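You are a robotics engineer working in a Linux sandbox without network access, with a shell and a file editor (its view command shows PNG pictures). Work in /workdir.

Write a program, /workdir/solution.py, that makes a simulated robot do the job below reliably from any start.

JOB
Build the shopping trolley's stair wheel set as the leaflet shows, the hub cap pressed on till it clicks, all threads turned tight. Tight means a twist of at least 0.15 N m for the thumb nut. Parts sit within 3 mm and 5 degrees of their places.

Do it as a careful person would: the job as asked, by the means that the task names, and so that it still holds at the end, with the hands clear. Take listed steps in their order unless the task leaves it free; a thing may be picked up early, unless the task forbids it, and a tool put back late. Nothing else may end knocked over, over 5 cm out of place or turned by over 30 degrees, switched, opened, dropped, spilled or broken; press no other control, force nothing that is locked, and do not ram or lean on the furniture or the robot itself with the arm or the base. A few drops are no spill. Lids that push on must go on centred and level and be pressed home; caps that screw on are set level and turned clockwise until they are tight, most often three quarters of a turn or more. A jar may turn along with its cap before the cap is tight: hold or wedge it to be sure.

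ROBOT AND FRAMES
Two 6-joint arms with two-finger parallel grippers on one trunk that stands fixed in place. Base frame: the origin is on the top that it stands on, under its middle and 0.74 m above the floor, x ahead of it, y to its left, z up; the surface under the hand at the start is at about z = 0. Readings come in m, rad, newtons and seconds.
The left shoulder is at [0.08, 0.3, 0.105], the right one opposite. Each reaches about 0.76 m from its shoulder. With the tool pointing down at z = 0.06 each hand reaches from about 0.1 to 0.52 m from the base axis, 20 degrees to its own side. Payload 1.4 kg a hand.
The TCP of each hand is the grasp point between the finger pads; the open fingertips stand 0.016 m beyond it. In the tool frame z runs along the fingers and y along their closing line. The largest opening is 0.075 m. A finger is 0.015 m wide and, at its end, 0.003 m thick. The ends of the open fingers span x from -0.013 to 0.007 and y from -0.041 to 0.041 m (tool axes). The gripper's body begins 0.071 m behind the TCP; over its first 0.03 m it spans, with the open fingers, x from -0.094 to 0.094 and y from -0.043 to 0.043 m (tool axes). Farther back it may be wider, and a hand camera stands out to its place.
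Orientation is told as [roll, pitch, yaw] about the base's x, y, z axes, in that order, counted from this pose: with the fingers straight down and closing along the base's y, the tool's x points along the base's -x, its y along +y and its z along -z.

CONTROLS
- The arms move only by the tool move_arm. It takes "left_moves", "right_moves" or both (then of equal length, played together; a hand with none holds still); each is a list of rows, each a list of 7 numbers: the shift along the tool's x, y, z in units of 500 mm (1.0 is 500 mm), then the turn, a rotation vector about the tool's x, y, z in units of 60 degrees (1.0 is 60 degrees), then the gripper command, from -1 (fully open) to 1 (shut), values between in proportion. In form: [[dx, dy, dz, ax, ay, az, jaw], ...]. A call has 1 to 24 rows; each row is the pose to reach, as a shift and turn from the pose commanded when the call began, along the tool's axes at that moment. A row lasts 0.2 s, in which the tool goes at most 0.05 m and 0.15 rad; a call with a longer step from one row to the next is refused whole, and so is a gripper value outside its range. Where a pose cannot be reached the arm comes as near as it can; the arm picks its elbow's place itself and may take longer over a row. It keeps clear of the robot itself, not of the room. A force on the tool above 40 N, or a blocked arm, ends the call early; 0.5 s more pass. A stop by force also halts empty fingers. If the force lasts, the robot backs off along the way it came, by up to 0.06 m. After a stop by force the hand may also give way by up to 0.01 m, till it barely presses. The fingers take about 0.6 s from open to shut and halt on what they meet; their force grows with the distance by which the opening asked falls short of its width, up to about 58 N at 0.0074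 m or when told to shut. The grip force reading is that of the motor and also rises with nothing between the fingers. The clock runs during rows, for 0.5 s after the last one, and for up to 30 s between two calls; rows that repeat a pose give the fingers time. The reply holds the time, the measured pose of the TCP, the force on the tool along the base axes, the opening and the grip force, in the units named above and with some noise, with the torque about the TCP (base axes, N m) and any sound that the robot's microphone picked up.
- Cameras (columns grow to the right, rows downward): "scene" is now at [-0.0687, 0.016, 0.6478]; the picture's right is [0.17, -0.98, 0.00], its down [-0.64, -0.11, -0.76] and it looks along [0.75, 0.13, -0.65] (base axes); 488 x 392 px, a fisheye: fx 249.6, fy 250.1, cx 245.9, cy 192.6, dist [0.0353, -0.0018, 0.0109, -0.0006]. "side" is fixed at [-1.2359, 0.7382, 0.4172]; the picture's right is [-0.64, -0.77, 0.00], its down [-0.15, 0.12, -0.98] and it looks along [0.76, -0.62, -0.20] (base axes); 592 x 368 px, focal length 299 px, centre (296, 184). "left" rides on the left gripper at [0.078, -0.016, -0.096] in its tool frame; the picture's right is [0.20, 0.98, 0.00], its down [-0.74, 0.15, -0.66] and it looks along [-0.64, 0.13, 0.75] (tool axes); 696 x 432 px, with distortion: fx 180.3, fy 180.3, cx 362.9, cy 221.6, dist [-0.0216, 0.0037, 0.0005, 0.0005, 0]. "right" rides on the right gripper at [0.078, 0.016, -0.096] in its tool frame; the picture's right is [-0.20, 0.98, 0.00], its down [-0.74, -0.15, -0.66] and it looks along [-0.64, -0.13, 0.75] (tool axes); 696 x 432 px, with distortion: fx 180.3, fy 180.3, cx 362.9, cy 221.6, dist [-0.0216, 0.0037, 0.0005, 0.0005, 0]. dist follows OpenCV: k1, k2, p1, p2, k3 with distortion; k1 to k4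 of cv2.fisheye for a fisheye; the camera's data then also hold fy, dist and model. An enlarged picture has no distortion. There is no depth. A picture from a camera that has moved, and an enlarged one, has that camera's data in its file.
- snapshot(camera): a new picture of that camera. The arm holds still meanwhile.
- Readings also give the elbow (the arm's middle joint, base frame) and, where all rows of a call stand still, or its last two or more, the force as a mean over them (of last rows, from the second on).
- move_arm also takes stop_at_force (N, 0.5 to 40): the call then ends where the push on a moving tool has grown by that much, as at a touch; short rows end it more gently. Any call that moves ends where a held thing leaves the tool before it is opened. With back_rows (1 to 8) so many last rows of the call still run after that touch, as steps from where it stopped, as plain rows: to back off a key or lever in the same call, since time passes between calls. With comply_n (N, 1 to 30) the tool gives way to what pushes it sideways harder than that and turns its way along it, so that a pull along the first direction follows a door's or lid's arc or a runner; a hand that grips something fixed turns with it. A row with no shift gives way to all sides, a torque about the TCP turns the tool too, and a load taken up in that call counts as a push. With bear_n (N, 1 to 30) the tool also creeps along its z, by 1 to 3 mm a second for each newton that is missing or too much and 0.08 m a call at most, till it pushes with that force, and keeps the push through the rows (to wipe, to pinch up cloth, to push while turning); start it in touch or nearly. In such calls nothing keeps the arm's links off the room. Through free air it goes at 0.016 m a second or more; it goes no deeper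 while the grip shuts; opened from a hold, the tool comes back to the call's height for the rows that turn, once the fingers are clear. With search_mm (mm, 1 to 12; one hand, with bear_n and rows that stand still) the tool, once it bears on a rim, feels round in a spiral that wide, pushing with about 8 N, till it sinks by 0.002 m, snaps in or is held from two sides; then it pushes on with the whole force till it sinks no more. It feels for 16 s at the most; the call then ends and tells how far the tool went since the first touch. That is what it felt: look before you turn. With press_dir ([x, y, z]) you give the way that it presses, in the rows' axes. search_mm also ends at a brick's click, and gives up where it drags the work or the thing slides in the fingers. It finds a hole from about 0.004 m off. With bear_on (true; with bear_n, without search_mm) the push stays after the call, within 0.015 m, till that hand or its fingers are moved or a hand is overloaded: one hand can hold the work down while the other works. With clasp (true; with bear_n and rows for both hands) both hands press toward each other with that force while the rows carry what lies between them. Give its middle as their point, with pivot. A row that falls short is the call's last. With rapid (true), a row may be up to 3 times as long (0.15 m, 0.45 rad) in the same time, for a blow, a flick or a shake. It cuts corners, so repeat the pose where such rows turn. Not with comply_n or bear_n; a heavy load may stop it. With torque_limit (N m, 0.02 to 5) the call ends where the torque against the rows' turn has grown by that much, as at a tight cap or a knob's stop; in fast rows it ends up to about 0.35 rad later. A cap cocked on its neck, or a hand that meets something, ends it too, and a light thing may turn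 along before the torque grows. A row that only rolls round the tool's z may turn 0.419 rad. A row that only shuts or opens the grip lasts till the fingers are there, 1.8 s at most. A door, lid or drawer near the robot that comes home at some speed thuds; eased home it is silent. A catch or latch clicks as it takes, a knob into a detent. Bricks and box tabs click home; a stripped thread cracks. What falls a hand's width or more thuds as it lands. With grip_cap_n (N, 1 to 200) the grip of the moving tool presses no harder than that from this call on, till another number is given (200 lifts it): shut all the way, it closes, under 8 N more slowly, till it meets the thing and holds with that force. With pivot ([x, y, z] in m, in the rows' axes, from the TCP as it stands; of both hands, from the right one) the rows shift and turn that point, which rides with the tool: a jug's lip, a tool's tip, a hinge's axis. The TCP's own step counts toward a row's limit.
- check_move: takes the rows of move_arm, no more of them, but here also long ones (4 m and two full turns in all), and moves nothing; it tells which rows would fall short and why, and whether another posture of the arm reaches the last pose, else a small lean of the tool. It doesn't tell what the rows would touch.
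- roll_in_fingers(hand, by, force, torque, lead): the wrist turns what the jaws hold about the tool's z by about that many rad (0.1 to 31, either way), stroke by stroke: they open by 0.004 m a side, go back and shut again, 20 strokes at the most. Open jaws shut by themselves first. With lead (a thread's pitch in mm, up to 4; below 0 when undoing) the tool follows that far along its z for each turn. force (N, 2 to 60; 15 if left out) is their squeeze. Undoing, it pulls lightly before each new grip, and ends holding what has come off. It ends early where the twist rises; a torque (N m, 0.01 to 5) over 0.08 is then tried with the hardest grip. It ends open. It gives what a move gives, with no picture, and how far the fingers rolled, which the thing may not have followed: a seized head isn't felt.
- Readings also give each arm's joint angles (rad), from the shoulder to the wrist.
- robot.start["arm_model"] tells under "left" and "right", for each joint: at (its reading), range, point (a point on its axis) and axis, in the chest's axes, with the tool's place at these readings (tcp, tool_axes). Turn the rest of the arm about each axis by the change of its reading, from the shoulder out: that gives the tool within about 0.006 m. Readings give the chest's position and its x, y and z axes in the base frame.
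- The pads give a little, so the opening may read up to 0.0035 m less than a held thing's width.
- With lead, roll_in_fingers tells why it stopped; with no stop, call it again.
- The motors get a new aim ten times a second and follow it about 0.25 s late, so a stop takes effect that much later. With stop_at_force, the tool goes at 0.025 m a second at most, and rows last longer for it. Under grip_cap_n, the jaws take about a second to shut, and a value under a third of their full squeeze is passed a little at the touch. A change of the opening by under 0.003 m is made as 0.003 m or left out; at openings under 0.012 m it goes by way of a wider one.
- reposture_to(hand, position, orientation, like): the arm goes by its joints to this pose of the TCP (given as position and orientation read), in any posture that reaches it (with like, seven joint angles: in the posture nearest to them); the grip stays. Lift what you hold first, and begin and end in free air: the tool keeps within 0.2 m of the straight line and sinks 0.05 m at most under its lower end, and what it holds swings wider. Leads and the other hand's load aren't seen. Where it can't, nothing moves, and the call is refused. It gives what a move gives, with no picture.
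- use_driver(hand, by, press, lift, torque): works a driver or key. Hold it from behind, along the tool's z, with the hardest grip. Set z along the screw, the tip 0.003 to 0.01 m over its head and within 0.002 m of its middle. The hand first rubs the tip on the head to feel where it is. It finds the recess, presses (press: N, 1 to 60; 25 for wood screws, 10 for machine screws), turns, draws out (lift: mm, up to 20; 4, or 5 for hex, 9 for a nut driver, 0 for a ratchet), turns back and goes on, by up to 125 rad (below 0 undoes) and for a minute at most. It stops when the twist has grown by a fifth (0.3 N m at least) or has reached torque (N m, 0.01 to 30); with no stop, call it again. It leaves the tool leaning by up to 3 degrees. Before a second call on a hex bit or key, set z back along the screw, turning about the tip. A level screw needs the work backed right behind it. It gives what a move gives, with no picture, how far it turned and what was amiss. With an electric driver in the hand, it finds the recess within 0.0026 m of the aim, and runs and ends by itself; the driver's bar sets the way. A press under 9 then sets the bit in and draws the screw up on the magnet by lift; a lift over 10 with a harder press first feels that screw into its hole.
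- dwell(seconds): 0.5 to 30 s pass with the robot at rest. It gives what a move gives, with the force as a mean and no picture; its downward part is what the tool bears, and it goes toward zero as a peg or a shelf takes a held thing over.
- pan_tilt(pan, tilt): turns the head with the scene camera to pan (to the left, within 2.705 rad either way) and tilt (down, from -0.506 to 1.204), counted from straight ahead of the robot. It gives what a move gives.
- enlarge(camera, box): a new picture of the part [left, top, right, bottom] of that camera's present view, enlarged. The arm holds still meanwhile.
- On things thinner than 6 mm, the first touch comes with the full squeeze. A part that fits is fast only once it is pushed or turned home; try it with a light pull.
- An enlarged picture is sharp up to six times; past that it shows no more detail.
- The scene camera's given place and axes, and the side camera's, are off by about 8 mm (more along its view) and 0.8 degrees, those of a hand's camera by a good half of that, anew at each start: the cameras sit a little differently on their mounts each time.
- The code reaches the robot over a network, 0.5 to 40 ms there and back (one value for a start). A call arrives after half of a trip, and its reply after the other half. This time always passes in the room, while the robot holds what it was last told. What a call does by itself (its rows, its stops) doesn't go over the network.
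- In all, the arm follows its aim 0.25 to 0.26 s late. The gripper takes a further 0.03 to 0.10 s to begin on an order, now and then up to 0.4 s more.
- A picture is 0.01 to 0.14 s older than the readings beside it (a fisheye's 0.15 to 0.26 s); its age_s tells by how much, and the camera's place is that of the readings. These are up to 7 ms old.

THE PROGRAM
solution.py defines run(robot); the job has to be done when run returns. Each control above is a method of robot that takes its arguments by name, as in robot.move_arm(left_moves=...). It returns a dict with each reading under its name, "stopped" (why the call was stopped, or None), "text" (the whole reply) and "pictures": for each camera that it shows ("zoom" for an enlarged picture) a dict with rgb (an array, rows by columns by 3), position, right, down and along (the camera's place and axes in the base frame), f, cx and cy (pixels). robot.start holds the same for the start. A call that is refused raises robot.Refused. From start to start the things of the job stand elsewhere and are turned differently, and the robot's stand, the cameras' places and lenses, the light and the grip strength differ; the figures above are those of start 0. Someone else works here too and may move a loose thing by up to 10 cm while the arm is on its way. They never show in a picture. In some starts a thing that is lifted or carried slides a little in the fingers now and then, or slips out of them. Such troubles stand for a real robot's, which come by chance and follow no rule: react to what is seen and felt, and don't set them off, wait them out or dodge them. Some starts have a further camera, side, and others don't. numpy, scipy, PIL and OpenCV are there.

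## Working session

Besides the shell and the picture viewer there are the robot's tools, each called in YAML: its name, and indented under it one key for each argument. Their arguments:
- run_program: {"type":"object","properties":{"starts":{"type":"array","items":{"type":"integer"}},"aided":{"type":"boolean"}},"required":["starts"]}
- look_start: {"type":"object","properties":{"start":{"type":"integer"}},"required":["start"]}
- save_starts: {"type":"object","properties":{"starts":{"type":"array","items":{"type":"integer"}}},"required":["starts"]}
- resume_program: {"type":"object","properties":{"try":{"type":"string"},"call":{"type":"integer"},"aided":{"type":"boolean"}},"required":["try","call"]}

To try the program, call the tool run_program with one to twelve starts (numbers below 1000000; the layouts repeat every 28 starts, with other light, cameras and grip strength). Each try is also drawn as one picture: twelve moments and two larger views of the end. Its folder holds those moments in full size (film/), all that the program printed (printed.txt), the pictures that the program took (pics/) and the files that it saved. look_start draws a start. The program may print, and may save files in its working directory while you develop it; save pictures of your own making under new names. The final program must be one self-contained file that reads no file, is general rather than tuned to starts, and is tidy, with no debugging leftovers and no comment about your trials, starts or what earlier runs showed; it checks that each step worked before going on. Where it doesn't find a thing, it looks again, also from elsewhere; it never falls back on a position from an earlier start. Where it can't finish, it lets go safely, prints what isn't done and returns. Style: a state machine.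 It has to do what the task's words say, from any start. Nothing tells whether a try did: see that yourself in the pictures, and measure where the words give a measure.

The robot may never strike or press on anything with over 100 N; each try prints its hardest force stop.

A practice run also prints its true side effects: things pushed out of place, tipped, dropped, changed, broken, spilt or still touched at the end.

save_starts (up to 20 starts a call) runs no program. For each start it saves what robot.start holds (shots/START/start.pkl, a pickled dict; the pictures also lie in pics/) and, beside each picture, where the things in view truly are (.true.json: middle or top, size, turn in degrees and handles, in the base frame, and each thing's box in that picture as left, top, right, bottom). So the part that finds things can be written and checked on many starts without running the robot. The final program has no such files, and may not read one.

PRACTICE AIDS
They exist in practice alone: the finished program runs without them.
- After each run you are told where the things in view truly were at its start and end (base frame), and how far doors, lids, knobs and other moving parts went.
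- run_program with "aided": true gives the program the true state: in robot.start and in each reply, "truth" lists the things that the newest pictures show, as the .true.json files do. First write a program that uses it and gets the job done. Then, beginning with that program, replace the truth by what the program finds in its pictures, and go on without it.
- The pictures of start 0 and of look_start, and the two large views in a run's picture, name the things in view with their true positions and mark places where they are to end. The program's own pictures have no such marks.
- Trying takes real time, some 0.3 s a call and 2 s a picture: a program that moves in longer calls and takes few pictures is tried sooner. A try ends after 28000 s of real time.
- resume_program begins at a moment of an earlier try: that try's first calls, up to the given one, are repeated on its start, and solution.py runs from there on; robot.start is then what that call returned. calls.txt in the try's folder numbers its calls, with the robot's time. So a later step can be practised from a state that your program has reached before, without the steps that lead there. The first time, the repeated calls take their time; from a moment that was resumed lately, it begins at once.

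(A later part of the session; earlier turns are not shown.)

View /workdir/view/a.png

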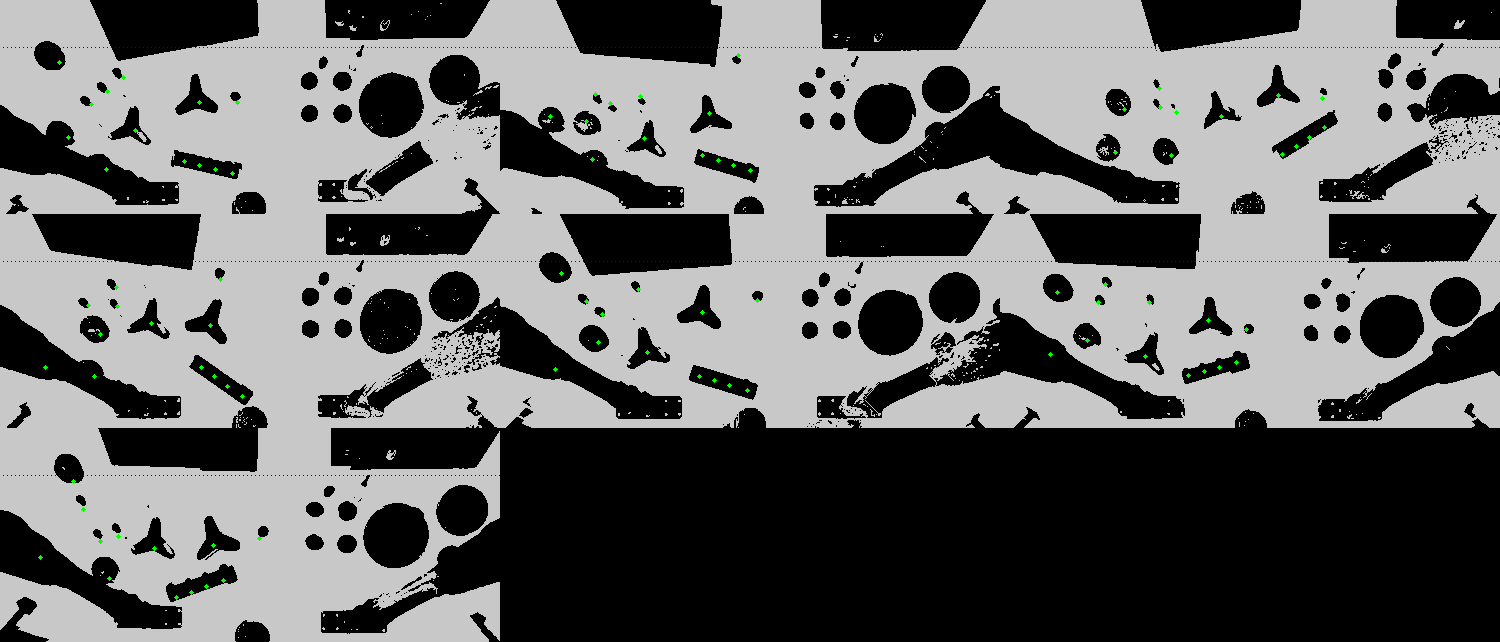

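```bash
cd /workdir; ls; wc -l src/*.py tools/*.py
```

```text
core.py
pics
runs
shots
solution.py
src
start0
tools
view
   96 src/10_head.py
  180 src/20_shapes.py
   77 src/25_things.py
  165 src/30_vision.py
   71 src/35_search.py
  317 src/40_arm.py
  289 src/70_job.py
   15 tools/build.py
   15 tools/cal0.py
   49 tools/devbase.py
   99 tools/devtail.py
   27 tools/dv.py
   15 tools/fing.py
  122 tools/geo.py
   43 tools/kin.py
   25 tools/layouts.py
   14 tools/mont.py
   12 tools/tiles.py
   39 tools/tune.py
   17 tools/x_truth.py
 1687 total
```

```bash
cd /workdir; cat src/10_head.py src/20_shapes.py src/25_things.py
```

```text
"""Builds the shopping trolley's stair wheel set.

Order of the leaflet: spacer tube, three bushes, three wheels, outer plate, three thumb nuts and
the hub cap, all onto the axle plate, which stays where it lies.

The head camera finds the parts. A hand's camera then calibrates its arm on them and measures, by
fitting edge models, both the part in the fingers and the place that it goes to.

Lengths are in mm and angles in rad. A frame is a 4 x 4 matrix.
"""
from collections import namedtuple
from dataclasses import dataclass, field
from itertools import product

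import cv2
import numpy as np
from numpy.linalg import inv, norm
from scipy.ndimage import gaussian_filter1d, maximum_filter
from scipy.optimize import least_squares
from scipy.spatial.transform import Rotation

DEG = np.pi / 180
THIRD = 2 * np.pi / 3


class Trouble(Exception):
    """A step did not work out."""


# ---------------------------------------------------------------------------------------------
# Frames
# ---------------------------------------------------------------------------------------------

def frame(shift=(0, 0, 0), spin=(0, 0, 0)):
    """The frame, or stack of frames, with this shift and this rotation vector."""
    shift, spin = np.broadcast_arrays(np.array(shift, float), np.array(spin, float))
    result = np.tile(np.eye(4), shift.shape[:-1] + (1, 1))
    result[..., :3, :3] = Rotation.from_rotvec(spin.copy()).as_matrix()
    result[..., :3, 3] = shift
    return result


def offset(step):
    """The frame of six numbers: shift and rotation vector."""
    step = np.asarray(step, float)
    return frame(step[..., :3], step[..., 3:])


def offset_of(pose):
    return np.r_[pose[:3, 3], Rotation.from_matrix(pose[:3, :3]).as_rotvec()]


def carry(pose, points):
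    """Points, given in a frame, in that frame's parent."""
    return np.asarray(points, float) @ pose[:3, :3].T + pose[:3, 3]


def raised(pose, height):
    return frame((0, 0, height)) @ pose


def between(start, end, share):
    """The frame that lies this share of the straight way from start to end."""
    return start @ offset(share * offset_of(inv(start) @ end))


def heading(vector):
    return np.arctan2(vector[1], vector[0])


def wrapped(angle, period=2 * np.pi):
    return (angle + period / 2) % period - period / 2


def tilt_of(pose):
    return np.arccos(np.clip(pose[2, 2], -1, 1))


def level(pose, height=0.0):
    """The pose set upright at this height."""
    return frame((pose[0, 3], pose[1, 3], height), (0, 0, heading(pose[:, 0])))


def apart(one, other):
    """The distance of two frames, seen from above."""
    return norm(one[:2, 3] - other[:2, 3])


FINGERS_DOWN = frame(spin=(0, np.pi, 0))


def tool_pose(place, yaw, lean=0.0):
    """The tool pointing down, its camera looking toward yaw, its fingers leaning that way."""
    return frame(place, (0, 0, yaw)) @ frame(spin=(0, -lean, 0)) @ FINGERS_DOWN


# ---------------------------------------------------------------------------------------------
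# Shapes. Each tells its edges as seen from an eye, and which points lie inside it.
# A body is a list of (shape, frame).
# ---------------------------------------------------------------------------------------------

def ring(radius, height, count=None):
    """Points and tangents of a level circle."""
    count = count or int(np.clip(3 * radius, 16, 64))
    angle = (np.arange(count) + 0.3) * 2 * np.pi / count
    cos, sin, zero = np.cos(angle), np.sin(angle), 0 * angle
    return np.c_[radius * cos, radius * sin, zero + height], np.c_[-sin, cos, zero]


def line(start, end, count, margin=0.08):
    """Points and tangents of a straight edge."""
    start, way = np.array(start, float), np.subtract(end, start)
    share = np.linspace(margin, 1 - margin, count)[:, None]
    return start + share * way, np.tile(way / norm(way), (count, 1))


def joined(pieces):
    return tuple(np.concatenate(column) for column in zip(*pieces))


class Lathe:
    """A round shape: its profile and its sharp rings as (radius, height), its wall as
    (radius, from, to)."""

    def __init__(self, profile, bore=0.0, rings=(), wall=None):
        self.radii, self.heights = np.array(profile, float).T
        self.bore, self.rings, self.wall = bore, rings, wall
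        self.radius, self.height = self.radii.max(), self.heights[-1]

    def edges(self, eye):
        pieces = [ring(*one) for one in self.rings]
        if self.wall and norm(eye[:2]) > 3 * self.wall[0]:
            radius, low, high = self.wall
            for side in (-1, 1):
                angle = heading(eye) + side * np.arccos(radius / norm(eye[:2]))
                x, y = radius * np.cos(angle), radius * np.sin(angle)
                pieces.append(line((x, y, low), (x, y, high), int(4 + (high - low) / 4)))
        return joined(pieces)

    def holds(self, points, margin):
        radius, height = np.hypot(points[..., 0], points[..., 1]), points[..., 2]
        return ((height > self.heights[0] - margin) & (height < self.height + margin)
                & (radius < np.interp(height, self.heights, self.radii) + margin)
                & (radius > (self.bore - margin if self.bore else -1)))


class Star:
    """The three-armed plate."""
    arm, tip, waist, height = 60.0, 13.85, 26.05, 7.0
    radius = arm + tip

    def __init__(self, hole=None):
        self.hole = hole
        corner = self.waist * np.array([np.cos(THIRD / 2), np.sin(THIRD / 2), 0])
        to_corner = corner - (self.arm, 0, 0)
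        self.slant = heading(to_corner) - np.arccos(self.tip / norm(to_corner))
        angle = np.linspace(0.05, 1, 10) * self.slant
        outward = np.c_[np.cos(angle), np.sin(angle), 0 * angle]
        arc = (self.arm, 0, 0) + self.tip * outward
        half = joined([(arc, np.cross((0, 0, 1), outward)), line(arc[-1], corner, 20, 0.05)])
        whole = joined([half, (half[0] * (1, -1, 1), half[1] * (-1, 1, 1))])
        self.outline = joined([[carry(frame(spin=(0, 0, k * THIRD)), column) for column in whole]
                               for k in range(3)])

    def edges(self, eye):
        points, tangents = self.outline
        faces_eye = (np.cross(tangents, (0, 0, 1)) * (eye - points)).sum(1) > 0
        pieces = [(points + np.outer(np.where(faces_eye, 1.0, 6.0), (0, 0, 1)), tangents)]
        if self.hole:
            points, tangents = ring(self.hole, self.height - 0.3)
            pieces += [(carry(axle, points), tangents) for axle in AXLES]
        return joined(pieces)

    def holds(self, points, margin):
        radius = np.hypot(points[..., 0], points[..., 1])
        angle = np.abs(wrapped(np.arctan2(points[..., 1], points[..., 0]), THIRD))
        x, y = radius * np.cos(angle) - self.arm, radius * np.sin(angle)
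        from_axle = np.hypot(x, y)
        out = np.where(np.arctan2(y, x) < self.slant, from_axle,
                       x * np.cos(self.slant) + y * np.sin(self.slant))
        inside = (out < self.tip + margin) & (np.abs(points[..., 2] - 3.5) < 2.9 + margin)
        return inside & (from_axle > self.hole - margin) if self.hole else inside


class Fingers:
    """The two fingers at one opening, in the tool's frame."""
    tip = 15.0
    front = 7.0
    back_z, back_x = (-60, -26.6, -12.6, 3.4, 14.3), (-62, -41.2, -29.6, -16.0, -3.6)
    outer_z, outer_y = (-60, -39.6, -12.2, 15.0), (27.5, 19.0, 7.66, 2.83)
    radius, height = 100.0, 0.0

    def __init__(self, opening):
        self.half = opening / 2

    def pad(self, z):
        return self.half - 0.19 + 0.042 * (self.tip - z)

    def edges(self, eye):
        pieces = []
        for side in (-1, 1):
            outer = [(self.front, side * (self.half + y), z)
                     for y, z in zip(self.outer_y[1:], self.outer_z[1:])]
            back = [(x, side * self.pad(z), z) for x, z in zip(self.back_x[1:], self.back_z[1:])]
            pieces += [line(a, b, 14) for a, b in zip(outer, outer[1:])]
            pieces += [line(a, b, 8, 0.12) for a, b in zip(back, back[1:])]
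            pieces.append(line((self.front, side * (self.half + 0.8), self.tip),
                               (self.front, side * (self.half + 2.1), self.tip), 4))
        return joined(pieces)

    def holds(self, points, margin):
        x, y, z = points[..., 0], np.abs(points[..., 1]), points[..., 2]
        fingers = ((z < self.tip + margin) & (x < self.front + margin)
                   & (x > np.interp(z, self.back_z, self.back_x) - margin)
                   & (y > self.pad(z) - margin)
                   & (y < self.half + np.interp(z, self.outer_z, self.outer_y) + margin))
        return fingers | ((z < -52) & (x < 12) & (x > -75) & (y < 65))

    def hull(self):
        """Points on the fingers and on the underside of the gripper's body."""
        fingers = [(x, side * (self.half + y), z)
                   for z in (15, 8, 0, -10, -20, -32, -45, -60) for side in (-1, 1)
                   for x in np.linspace(np.interp(z, self.back_z, self.back_x), self.front, 5)
                   for y in (0, np.interp(z, self.outer_z, self.outer_y))]
        return np.array(fingers + list(product(np.linspace(-94, 94, 18), np.linspace(-43, 43, 9),
                                               [-71])))


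HOME = np.eye(4)
AXLES = [frame((Star.arm * np.cos(k * THIRD), Star.arm * np.sin(k * THIRD), 0)) for k in range(3)]

PIN = Lathe([(4, 7), (4, 62), (2.9, 64)], rings=[(2.9, 64), (4.05, 55.7)], wall=(3.95, 9, 62))
SPIGOT = Lathe([(7.9, 7), (7.9, 18.6)], 4.6, [(7.9, 18.2), (4.6, 18.5)])
BOSS = Lathe([(13, 7), (13, 18.4)], 4.5, [(13.05, 17.9), (4.55, 18.1)])
SPACER = Lathe([(12, 0), (12, 42)], 8.5, [(12, 0.3), (12, 41.4), (8.5, 41)], (12, 1, 41))
BUSH = Lathe([(6.75, 0), (6.75, 42)], 4.4, [(6.75, 0.3), (6.55, 41.7), (4.4, 40.9)], (6.75, 1, 41))
WHEEL = Lathe([(13, 0), (13, 10.6), (34, 10.7), (38, 17), (38, 23), (34, 28.9), (13, 29), (13, 40)],
              7.5, [(30.7, 29.3), (26.8, 29.3), (13, 39.6), (7.5, 39.2)], (13, 31, 39))
NUT = Lathe([(10.9, 0), (10.9, 3), (13, 4), (13, 14.5), (11, 17)], rings=[(10.9, 0.5), (11, 17)])
CAP = Lathe([(17, 0), (17, 13.1), (14.2, 16.5)], rings=[(17, 0.2), (17, 13.1), (14.2, 16.5)],
            wall=(17, 1, 12))


def placed(body, pose):
    return [(shape, pose @ place) for shape, place in body]


def inside(body, points, margin):
    """Which of the points lie in the body, grown by the margin."""
    result = np.zeros(points.shape[:-1], bool)
    for shape, place in body:
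        local = carry(inv(place), points)
        near = (local ** 2).sum(-1) < (np.hypot(shape.radius, shape.height) + 2 * abs(margin)) ** 2
        result[near] |= shape.holds(local[near], margin)
    return result


def in_sight(points, eye, body, hiders):
    """Which points of a body are hidden neither by itself nor by the hiders."""
    distance = norm(eye - points, axis=1, keepdims=True)
    steps = np.minimum(np.r_[np.arange(1, 12, 1.0), np.arange(12, 200, 2.5)], distance)
    rays = points[:, None] + ((eye - points) / distance)[:, None] * steps[..., None]
    return ~(inside(body, rays, -0.4) | inside(hiders, rays, 0.8)).any(1)


def visible_edges(body, eye, hiders=()):
    """Points and tangents of those edges of a body that the eye sees."""
    pieces = []
    for shape, place in body:
        points, tangents = shape.edges(carry(inv(place), eye))
        pieces.append((carry(place, points), tangents @ place[:3, :3].T))
    points, tangents = joined(pieces)
    seen = in_sight(points, eye, body, hiders)
    return points[seen], tangents[seen]


# ---------------------------------------------------------------------------------------------
# The parts of the kit
# ---------------------------------------------------------------------------------------------

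# Colours against the table's, as logarithms: lightness, red to green and blue to green; then how
# far each may differ.
BARE = (-0.2, 0.0, 0.0), (0.5, 0.06, 0.06)
BLACK = (-1.08, 0.15, -0.1), (0.35, 0.14, 0.14)
DARK = (-0.75, 0.13, -0.08), (0.7, 0.07, 0.08)
GREY = (0.12, 0.12, -0.07), (0.4, 0.06, 0.06)
WHITE = (0.2, 0.15, -0.11), (0.5, 0.08, 0.08)
RED = (-0.79, 0.89, -0.02), (0.5, 0.25, 0.25)
BRASS = (-0.66, 0.49, -0.97), (0.5, 0.22, 0.3)


@dataclass(eq=False)
class Kind:
    """A sort of part. Its own frame lies in the middle of its foot."""
    name: str
    colour: tuple
    body: list
    seats: list         # where such parts belong, in the axle plate's frame
    entry: float = 0.0  # the height at which the foot meets what it is put on
    width: float = 0.0  # where the fingers take it
    tips: float = 0.0   # the height of the fingertips above its foot then
    stand: float = 0.0  # the height of its foot as the kit is laid out
    round: bool = True

    @property
    def height(self):
        return max(place[2, 3] + shape.height for shape, place in self.body)

    @property
    def radius(self):
        return self.body[0][0].radius


def on_pins(height):
    return [raised(axle, height) for axle in AXLES]


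AXLE_PLATE = Kind("axle plate", BLACK,
                  [(Star(), HOME), (SPIGOT, HOME)] + [(PIN, axle) for axle in AXLES], [HOME],
                  round=False)
SPACER_TUBE = Kind("spacer tube", WHITE, [(SPACER, HOME)], [raised(HOME, 7)], 19, 24, 24, stand=12)
BRASS_BUSH = Kind("brass bush", BRASS, [(BUSH, HOME)], on_pins(7), 64, 13.5, 26, stand=12)
TROLLEY_WHEEL = Kind("wheel", DARK, [(WHEEL, HOME)], on_pins(7), 49, 26, 31.5)
OUTER_PLATE = Kind("outer plate", RED, [(Star(4.4), HOME), (BOSS, HOME)], [raised(HOME, 49)], 64,
                   26, 9, round=False)
THUMB_NUT = Kind("thumb nut", BLACK, [(NUT, HOME)], on_pins(56), 64, 26, 5.5)
HUB_CAP = Kind("hub cap", GREY, [(CAP, HOME)], [raised(HOME, 56)], 68, 34, 3.5)
LEAFLET = [AXLE_PLATE, SPACER_TUBE, BRASS_BUSH, TROLLEY_WHEEL, OUTER_PLATE, THUMB_NUT, HUB_CAP]


@dataclass(eq=False)
class Thing:
    """A part at its last known pose. The axle plate carries the parts that were put on it."""
    kind: Kind
    pose: np.ndarray
    carried: list = field(default_factory=list)

    @property
    def body(self):
        return self.kind.body + [piece for part in self.carried for piece in part.placed]

    @property
    def placed(self):
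        return placed(self.body, self.pose)


def extent(body):
    """Points that enclose a body."""
    return np.concatenate([carry(place, ring(shape.radius, height, 12)[0])
                           if isinstance(shape, Lathe) else carry(place, shape.outline[0])
                           for shape, place in body for height in (0, shape.height)])
```

```bash
cd /workdir; cat src/30_vision.py src/35_search.py
```

```text
# ---------------------------------------------------------------------------------------------
# Pictures, and fitting a body's edges to them
# ---------------------------------------------------------------------------------------------

def camera_frame(data):
    """The frame that a picture's data give for its camera."""
    axes = np.array([data["right"], data["down"], data["along"]], float).T
    return frame(1000 * np.array(data["position"]), Rotation.from_matrix(axes).as_rotvec())


class Picture:
    """An enlarged picture, with the best known frame of its camera."""

    def __init__(self, data, camera):
        self.rgb = cv2.GaussianBlur(np.asarray(data["rgb"], np.float32), (0, 0), 0.6)
        self.focal, self.centre = data["f"], np.array([data["cx"], data["cy"]]) - 0.5
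        self.size = np.array(self.rgb.shape[1::-1])
        self.camera = camera

    @property
    def eye(self):
        return self.camera[:3, 3]

    def project(self, points):
        local = carry(inv(self.camera), points)
        return local[..., :2] / np.maximum(local[..., 2:], 1e-3) * self.focal + self.centre

    def shows(self, pixels, border=4):
        return ((pixels > border) & (pixels < self.size - 1 - border)).all(-1)

    def scale(self, point):
        """Pixels per mm at a point."""
        return self.focal / max(carry(inv(self.camera), point)[2], 30.0)

    def normals(self, points, tangents):
        along = self.project(points + 0.05 * tangents) - self.project(points)
        return along[:, ::-1] * (1, -1) / (norm(along, axis=1, keepdims=True) + 1e-9)

    def edge_field(self, blur):
        """Per pixel a complex number: its size tells how clear an edge is there, its angle is
        twice that of the edge's normal."""
        shade = np.log(cv2.GaussianBlur(self.rgb, (0, 0), max(0.5, blur / 3)) + 25)
        slope = (cv2.Sobel(shade, -1, 1, 0) + 1j * cv2.Sobel(shade, -1, 0, 1)) / 8
        field = (slope ** 2).sum(2) / ((np.abs(slope) ** 2).sum(2) + (0.03 / max(1, blur / 2)) ** 2)
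        return sum(unit * cv2.GaussianBlur(np.ascontiguousarray(part), (0, 0), blur / 2)
                   for unit, part in ((1, field.real), (1j, field.imag)))

    def nearest_edges(self, pixels, normals, reach):
        """How far along each normal the likeliest edge lies, and a weight for its clearness."""
        steps = np.arange(-reach - 3, reach + 3.01, 0.5)
        across = pixels[:, None] + normals[:, None] * steps[:, None]
        profile = 0
        for aside in (-2, -1, 0, 1, 2):
            spots = (across + aside * (normals[:, ::-1] * (1, -1))[:, None]).astype(np.float32)
            profile = profile + cv2.remap(self.rgb, spots[..., 0], spots[..., 1], cv2.INTER_LINEAR,
                                          borderMode=cv2.BORDER_REPLICATE) / 5
        slope = 2 * norm(gaussian_filter1d(profile, 1.5, axis=1, order=1), axis=2)
        clear = slope / (profile.mean(2) + 25)
        peak = (slope >= maximum_filter(slope, (1, 3))) & (np.abs(steps) <= reach)
        score = peak * np.minimum(clear, 0.2) * np.exp(-0.5 * (steps / (0.6 * reach)) ** 2)
        rows, best = np.arange(len(pixels)), np.clip(score.argmax(1), 1, len(steps) - 2)
        before, at, after = (slope[rows, best + k] for k in (-1, 0, 1))
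        shift = 0.25 * (before - after) / np.minimum(before - 2 * at + after, -1e-6)
        weight = np.clip((clear[rows, best] - 0.012) / 0.03, 0, 1) * (score[rows, best] > 0)
        return steps[best] + np.clip(shift, -0.5, 0.5), weight


Fit = namedtuple("Fit", "pose match count doubt")
Fit.__doc__ = """A body's pose, the share and the number of its edge points that were found in
the pictures, and the covariance of the pose about the pivot."""


def six_of(xy, z, tilt, yaw):
    """Six numbers for a fit, from mm and degrees."""
    return np.array([xy, xy, z, tilt * DEG, tilt * DEG, yaw * DEG])


def coarse_offsets(picture, edges, pivot, reach, keep):
    """The offsets about the pivot, within reach, that best lay the edges on the picture's."""
    points, tangents = edges
    thin = max(1, len(points) // 150)
    points, tangents = points[::thin], tangents[::thin]
    local = carry(inv(pivot), points)
    scale = picture.scale(points.mean(0))
    travel = np.asarray(reach) * np.r_[1, 1, 1, [norm(local, axis=1).mean()] * 3]
    moving = travel > 0
    step = max(0.6, 1.5 / scale, (np.prod(2 * travel[moving]) / 9000) ** (1 / moving.sum()))
    counts = 2 * np.ceil(travel / step).astype(int) + 1
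    grid = np.stack(np.meshgrid(*[np.linspace(-r, r, n) for r, n in zip(reach, counts)],
                                indexing="ij"), -1).reshape(-1, 6)
    moves = pivot @ offset(grid)
    pixels = picture.project(local @ moves[:, :3, :3].transpose(0, 2, 1) + moves[:, None, :3, 3])
    shown = picture.shows(pixels)
    column, row = np.rint(pixels * shown[..., None]).astype(int).transpose(2, 0, 1)
    wanted = (picture.normals(points, tangents) @ (1, -1j)) ** 2
    score = ((picture.edge_field(step * scale)[row, column] * wanted).real * shown).mean(1)
    peaks = np.flatnonzero(score >= maximum_filter(score.reshape(counts), 5).ravel())
    return grid[peaks[np.argsort(-score[peaks])[:keep]]]


def refine(pictures, edges, pivot, start, spread, reaches=(1.8, 1.2, 0.8, 0.5, 0.4)):
    """Gauss-Newton on the distances of model edges from picture edges. The offset about the pivot
    is drawn toward zero with these standard deviations."""
    step, prior = np.array(start, float), np.diag(1 / np.square(spread))
    for reach_mm in reaches:
        moved = pivot @ offset(step) @ inv(pivot)
        rows = []
        for picture, (points, tangents) in zip(pictures, edges):
            points, tangents = carry(moved, points), tangents @ moved[:3, :3].T
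            shown = picture.shows(picture.project(points))
            if not shown.any():
                continue
            points, tangents = points[shown], tangents[shown]
            pixels, normals = picture.project(points), picture.normals(points, tangents)
            scale = picture.scale(points.mean(0))
            reach = max(2.0, reach_mm * scale, 2.2 * reach_mm)
            gap, weight = picture.nearest_edges(pixels, normals, reach)
            push = np.stack([((picture.project(points + 0.01 * axis) - pixels) * normals).sum(1)
                             for axis in pivot[:3, :3].T], 1) / 0.01
            lever = carry(inv(pivot), points) - step[:3]
            each = np.ones(len(gap))
            rows.append((np.c_[push, np.cross(lever, push)], gap, weight,
                         each * max(0.5, reach / 3.5), each * np.hypot(1, 0.25 * scale),
                         each * max(1.0, 0.2 * scale)))
        if not rows:
            return step, 0.0, 0, inv(prior)
        slope, gap, weight, soft, noise, near = joined(rows)
        change = np.zeros(6)
        for _ in range(6):
            trust = weight / (1 + ((gap - slope @ change) / soft) ** 2) / noise ** 2
            firmness = slope.T @ (slope * trust[:, None]) + prior
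            change = np.linalg.solve(firmness, slope.T @ (trust * gap) - prior @ step)
        step += change
    found = (np.abs(gap - slope @ change) < near) & (weight > 0.3)
    return step, found.mean(), found.sum(), inv(firmness)


def fit(pictures, body, guess, spread, reach=None, pivot=None, hiders=()):
    """Fits a body to pictures. Spread (how sure the guess is) and reach (how far to search) are
    six numbers each: shifts and turns about the pivot, which is the guess unless given."""
    pivot = guess if pivot is None else pivot

    def pose_at(step):
        return pivot @ offset(step) @ inv(pivot) @ guess

    def edges_at(step):
        back = guess @ inv(pose_at(step))
        points, tangents = visible_edges(placed(body, pose_at(step)), pictures[0].eye, hiders)
        return carry(back, points), tangents @ back[:3, :3].T

    starts = [np.zeros(6)]
    edges = edges_at(starts[0])
    if len(edges[0]) < 10:
        return Fit(guess, 0.0, 0, np.diag(np.square(spread)))
    if reach is not None:
        starts += list(coarse_offsets(pictures[0], edges, pivot, reach, 3))
    trials = [refine(pictures, [edges] * len(pictures), pivot, start, spread) for start in starts]
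    trials.append(refine(pictures, [edges] * len(pictures), pivot, starts[0], spread,
                         (4, 3, 2, 1.2, 0.8, 0.5, 0.4)))
    step = max(trials, key=lambda trial: trial[2])[0]
    step, match, count, doubt = refine(pictures, [edges_at(step)] * len(pictures), pivot, step,
                                       spread)
    return Fit(pose_at(step), match, count, doubt)


# ---------------------------------------------------------------------------------------------
# Finding parts anywhere on the table: by colour and size first, then by their edges
# ---------------------------------------------------------------------------------------------

CELL = 3.0


def cells(xs, ys):
    return np.stack(np.meshgrid(xs, ys, [0.0], indexing="ij"), -1)[:, :, 0]


TABLE = cells(np.arange(0, 640, CELL), np.arange(-750, 750, CELL))


def plan_view(picture, height):
    """The picture's shades laid on a level plane over the table, and which cells it shows."""
    pixels = picture.project(TABLE + (0, 0, height)).astype(np.float32)
    shade = np.log(cv2.GaussianBlur(picture.rgb, (0, 0), 1.0) + 6)
    return cv2.remap(shade, pixels, None, cv2.INTER_LINEAR), picture.shows(pixels)


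def likeness(shade, colour):
    """How much shades, counted from the table's, are like a colour: from 0 to 1."""
    red, green, blue = np.moveaxis(shade, -1, 0)
    tint = np.stack([(red + green + blue) / 3, red - green, blue - green], -1)
    return np.exp(-0.5 * np.square((tint - colour[0]) / colour[1]).sum(-1))


def stencils(kind, yaw):
    """Two filters that take the mean: over the part, and over a band around it."""
    count = int(kind.radius / CELL) + 7
    span = np.arange(-count, count + 1) * CELL
    points = carry(frame((0, 0, 3.5), (0, 0, -yaw)), cells(span, span))
    within, near, far = (norm(points[..., :2], axis=2) < kind.radius + more if kind.round
                         else kind.body[0][0].holds(points, more) for more in (-1, 7, 16))
    return within / within.sum(), (far & ~near) / (far & ~near).sum()


def hunches(picture, kind, table):
    """Poses at which the picture shows a patch of this kind's colour and size on the table."""
    shade, shown = plan_view(picture, kind.stand + 0.6 * kind.body[0][0].height)
    alike, bare = (likeness(shade - table, colour) * shown for colour in (kind.colour, BARE))
    yaws = [0.0] if kind.round else np.arange(10) * THIRD / 10
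    answers = np.array([cv2.filter2D(alike, -1, np.subtract(*stencils(kind, yaw))) for yaw in yaws])
    best = answers.max(0)
    ground = cv2.filter2D(bare, -1, stencils(kind, 0)[1])
    peaks = np.argwhere((best >= maximum_filter(best, 9)) & (best > 0.12))
    peaks = sorted(map(tuple, peaks), key=lambda cell: -best[cell])[:6]
    return [(frame(TABLE[cell] + (0, 0, kind.stand), (0, 0, yaws[answers[:, *cell].argmax()])), best[cell], ground[cell])
            for cell in peaks]


def detect(pictures, kinds):
    """The things of these kinds that pictures of one camera show, each with its fit."""
    views = [plan_view(picture, 0) for picture in pictures]
    table = np.median(np.concatenate([shade[shown & (np.abs(TABLE[..., 0] - 270) < 200)]
                                      for shade, shown in views]), axis=0)
    finds = []
    for picture, kind in product(pictures, kinds):
        turn = 0 if kind.round else 9
        for pose, answer, ground in hunches(picture, kind, table):
            if picture.shows(picture.project(carry(pose, (0, 0, kind.height / 2))), 20):
                found = fit([picture], kind.body, pose, six_of(15, 12, 1, turn + 0.01),
                            six_of(12, 0, 0, turn))
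                ray = found.pose[:3, 3] - picture.eye
                pose = frame(ray * (kind.stand - found.pose[2, 3]) / ray[2]) @ found.pose
                shade, shown = plan_view(picture, kind.stand + 0.6 * kind.body[0][0].height)
                m = norm(TABLE[..., :2] - pose[:2, 3], axis=2) < min(kind.radius, 30) - 2
                s = np.median(shade[m] - table, axis=0) if m.any() else np.zeros(3)
                finds.append((Thing(kind, level(pose, kind.stand)), found, answer, ground, np.array([s.mean(), s[0] - s[1], s[2] - s[1]])))
    return finds
```

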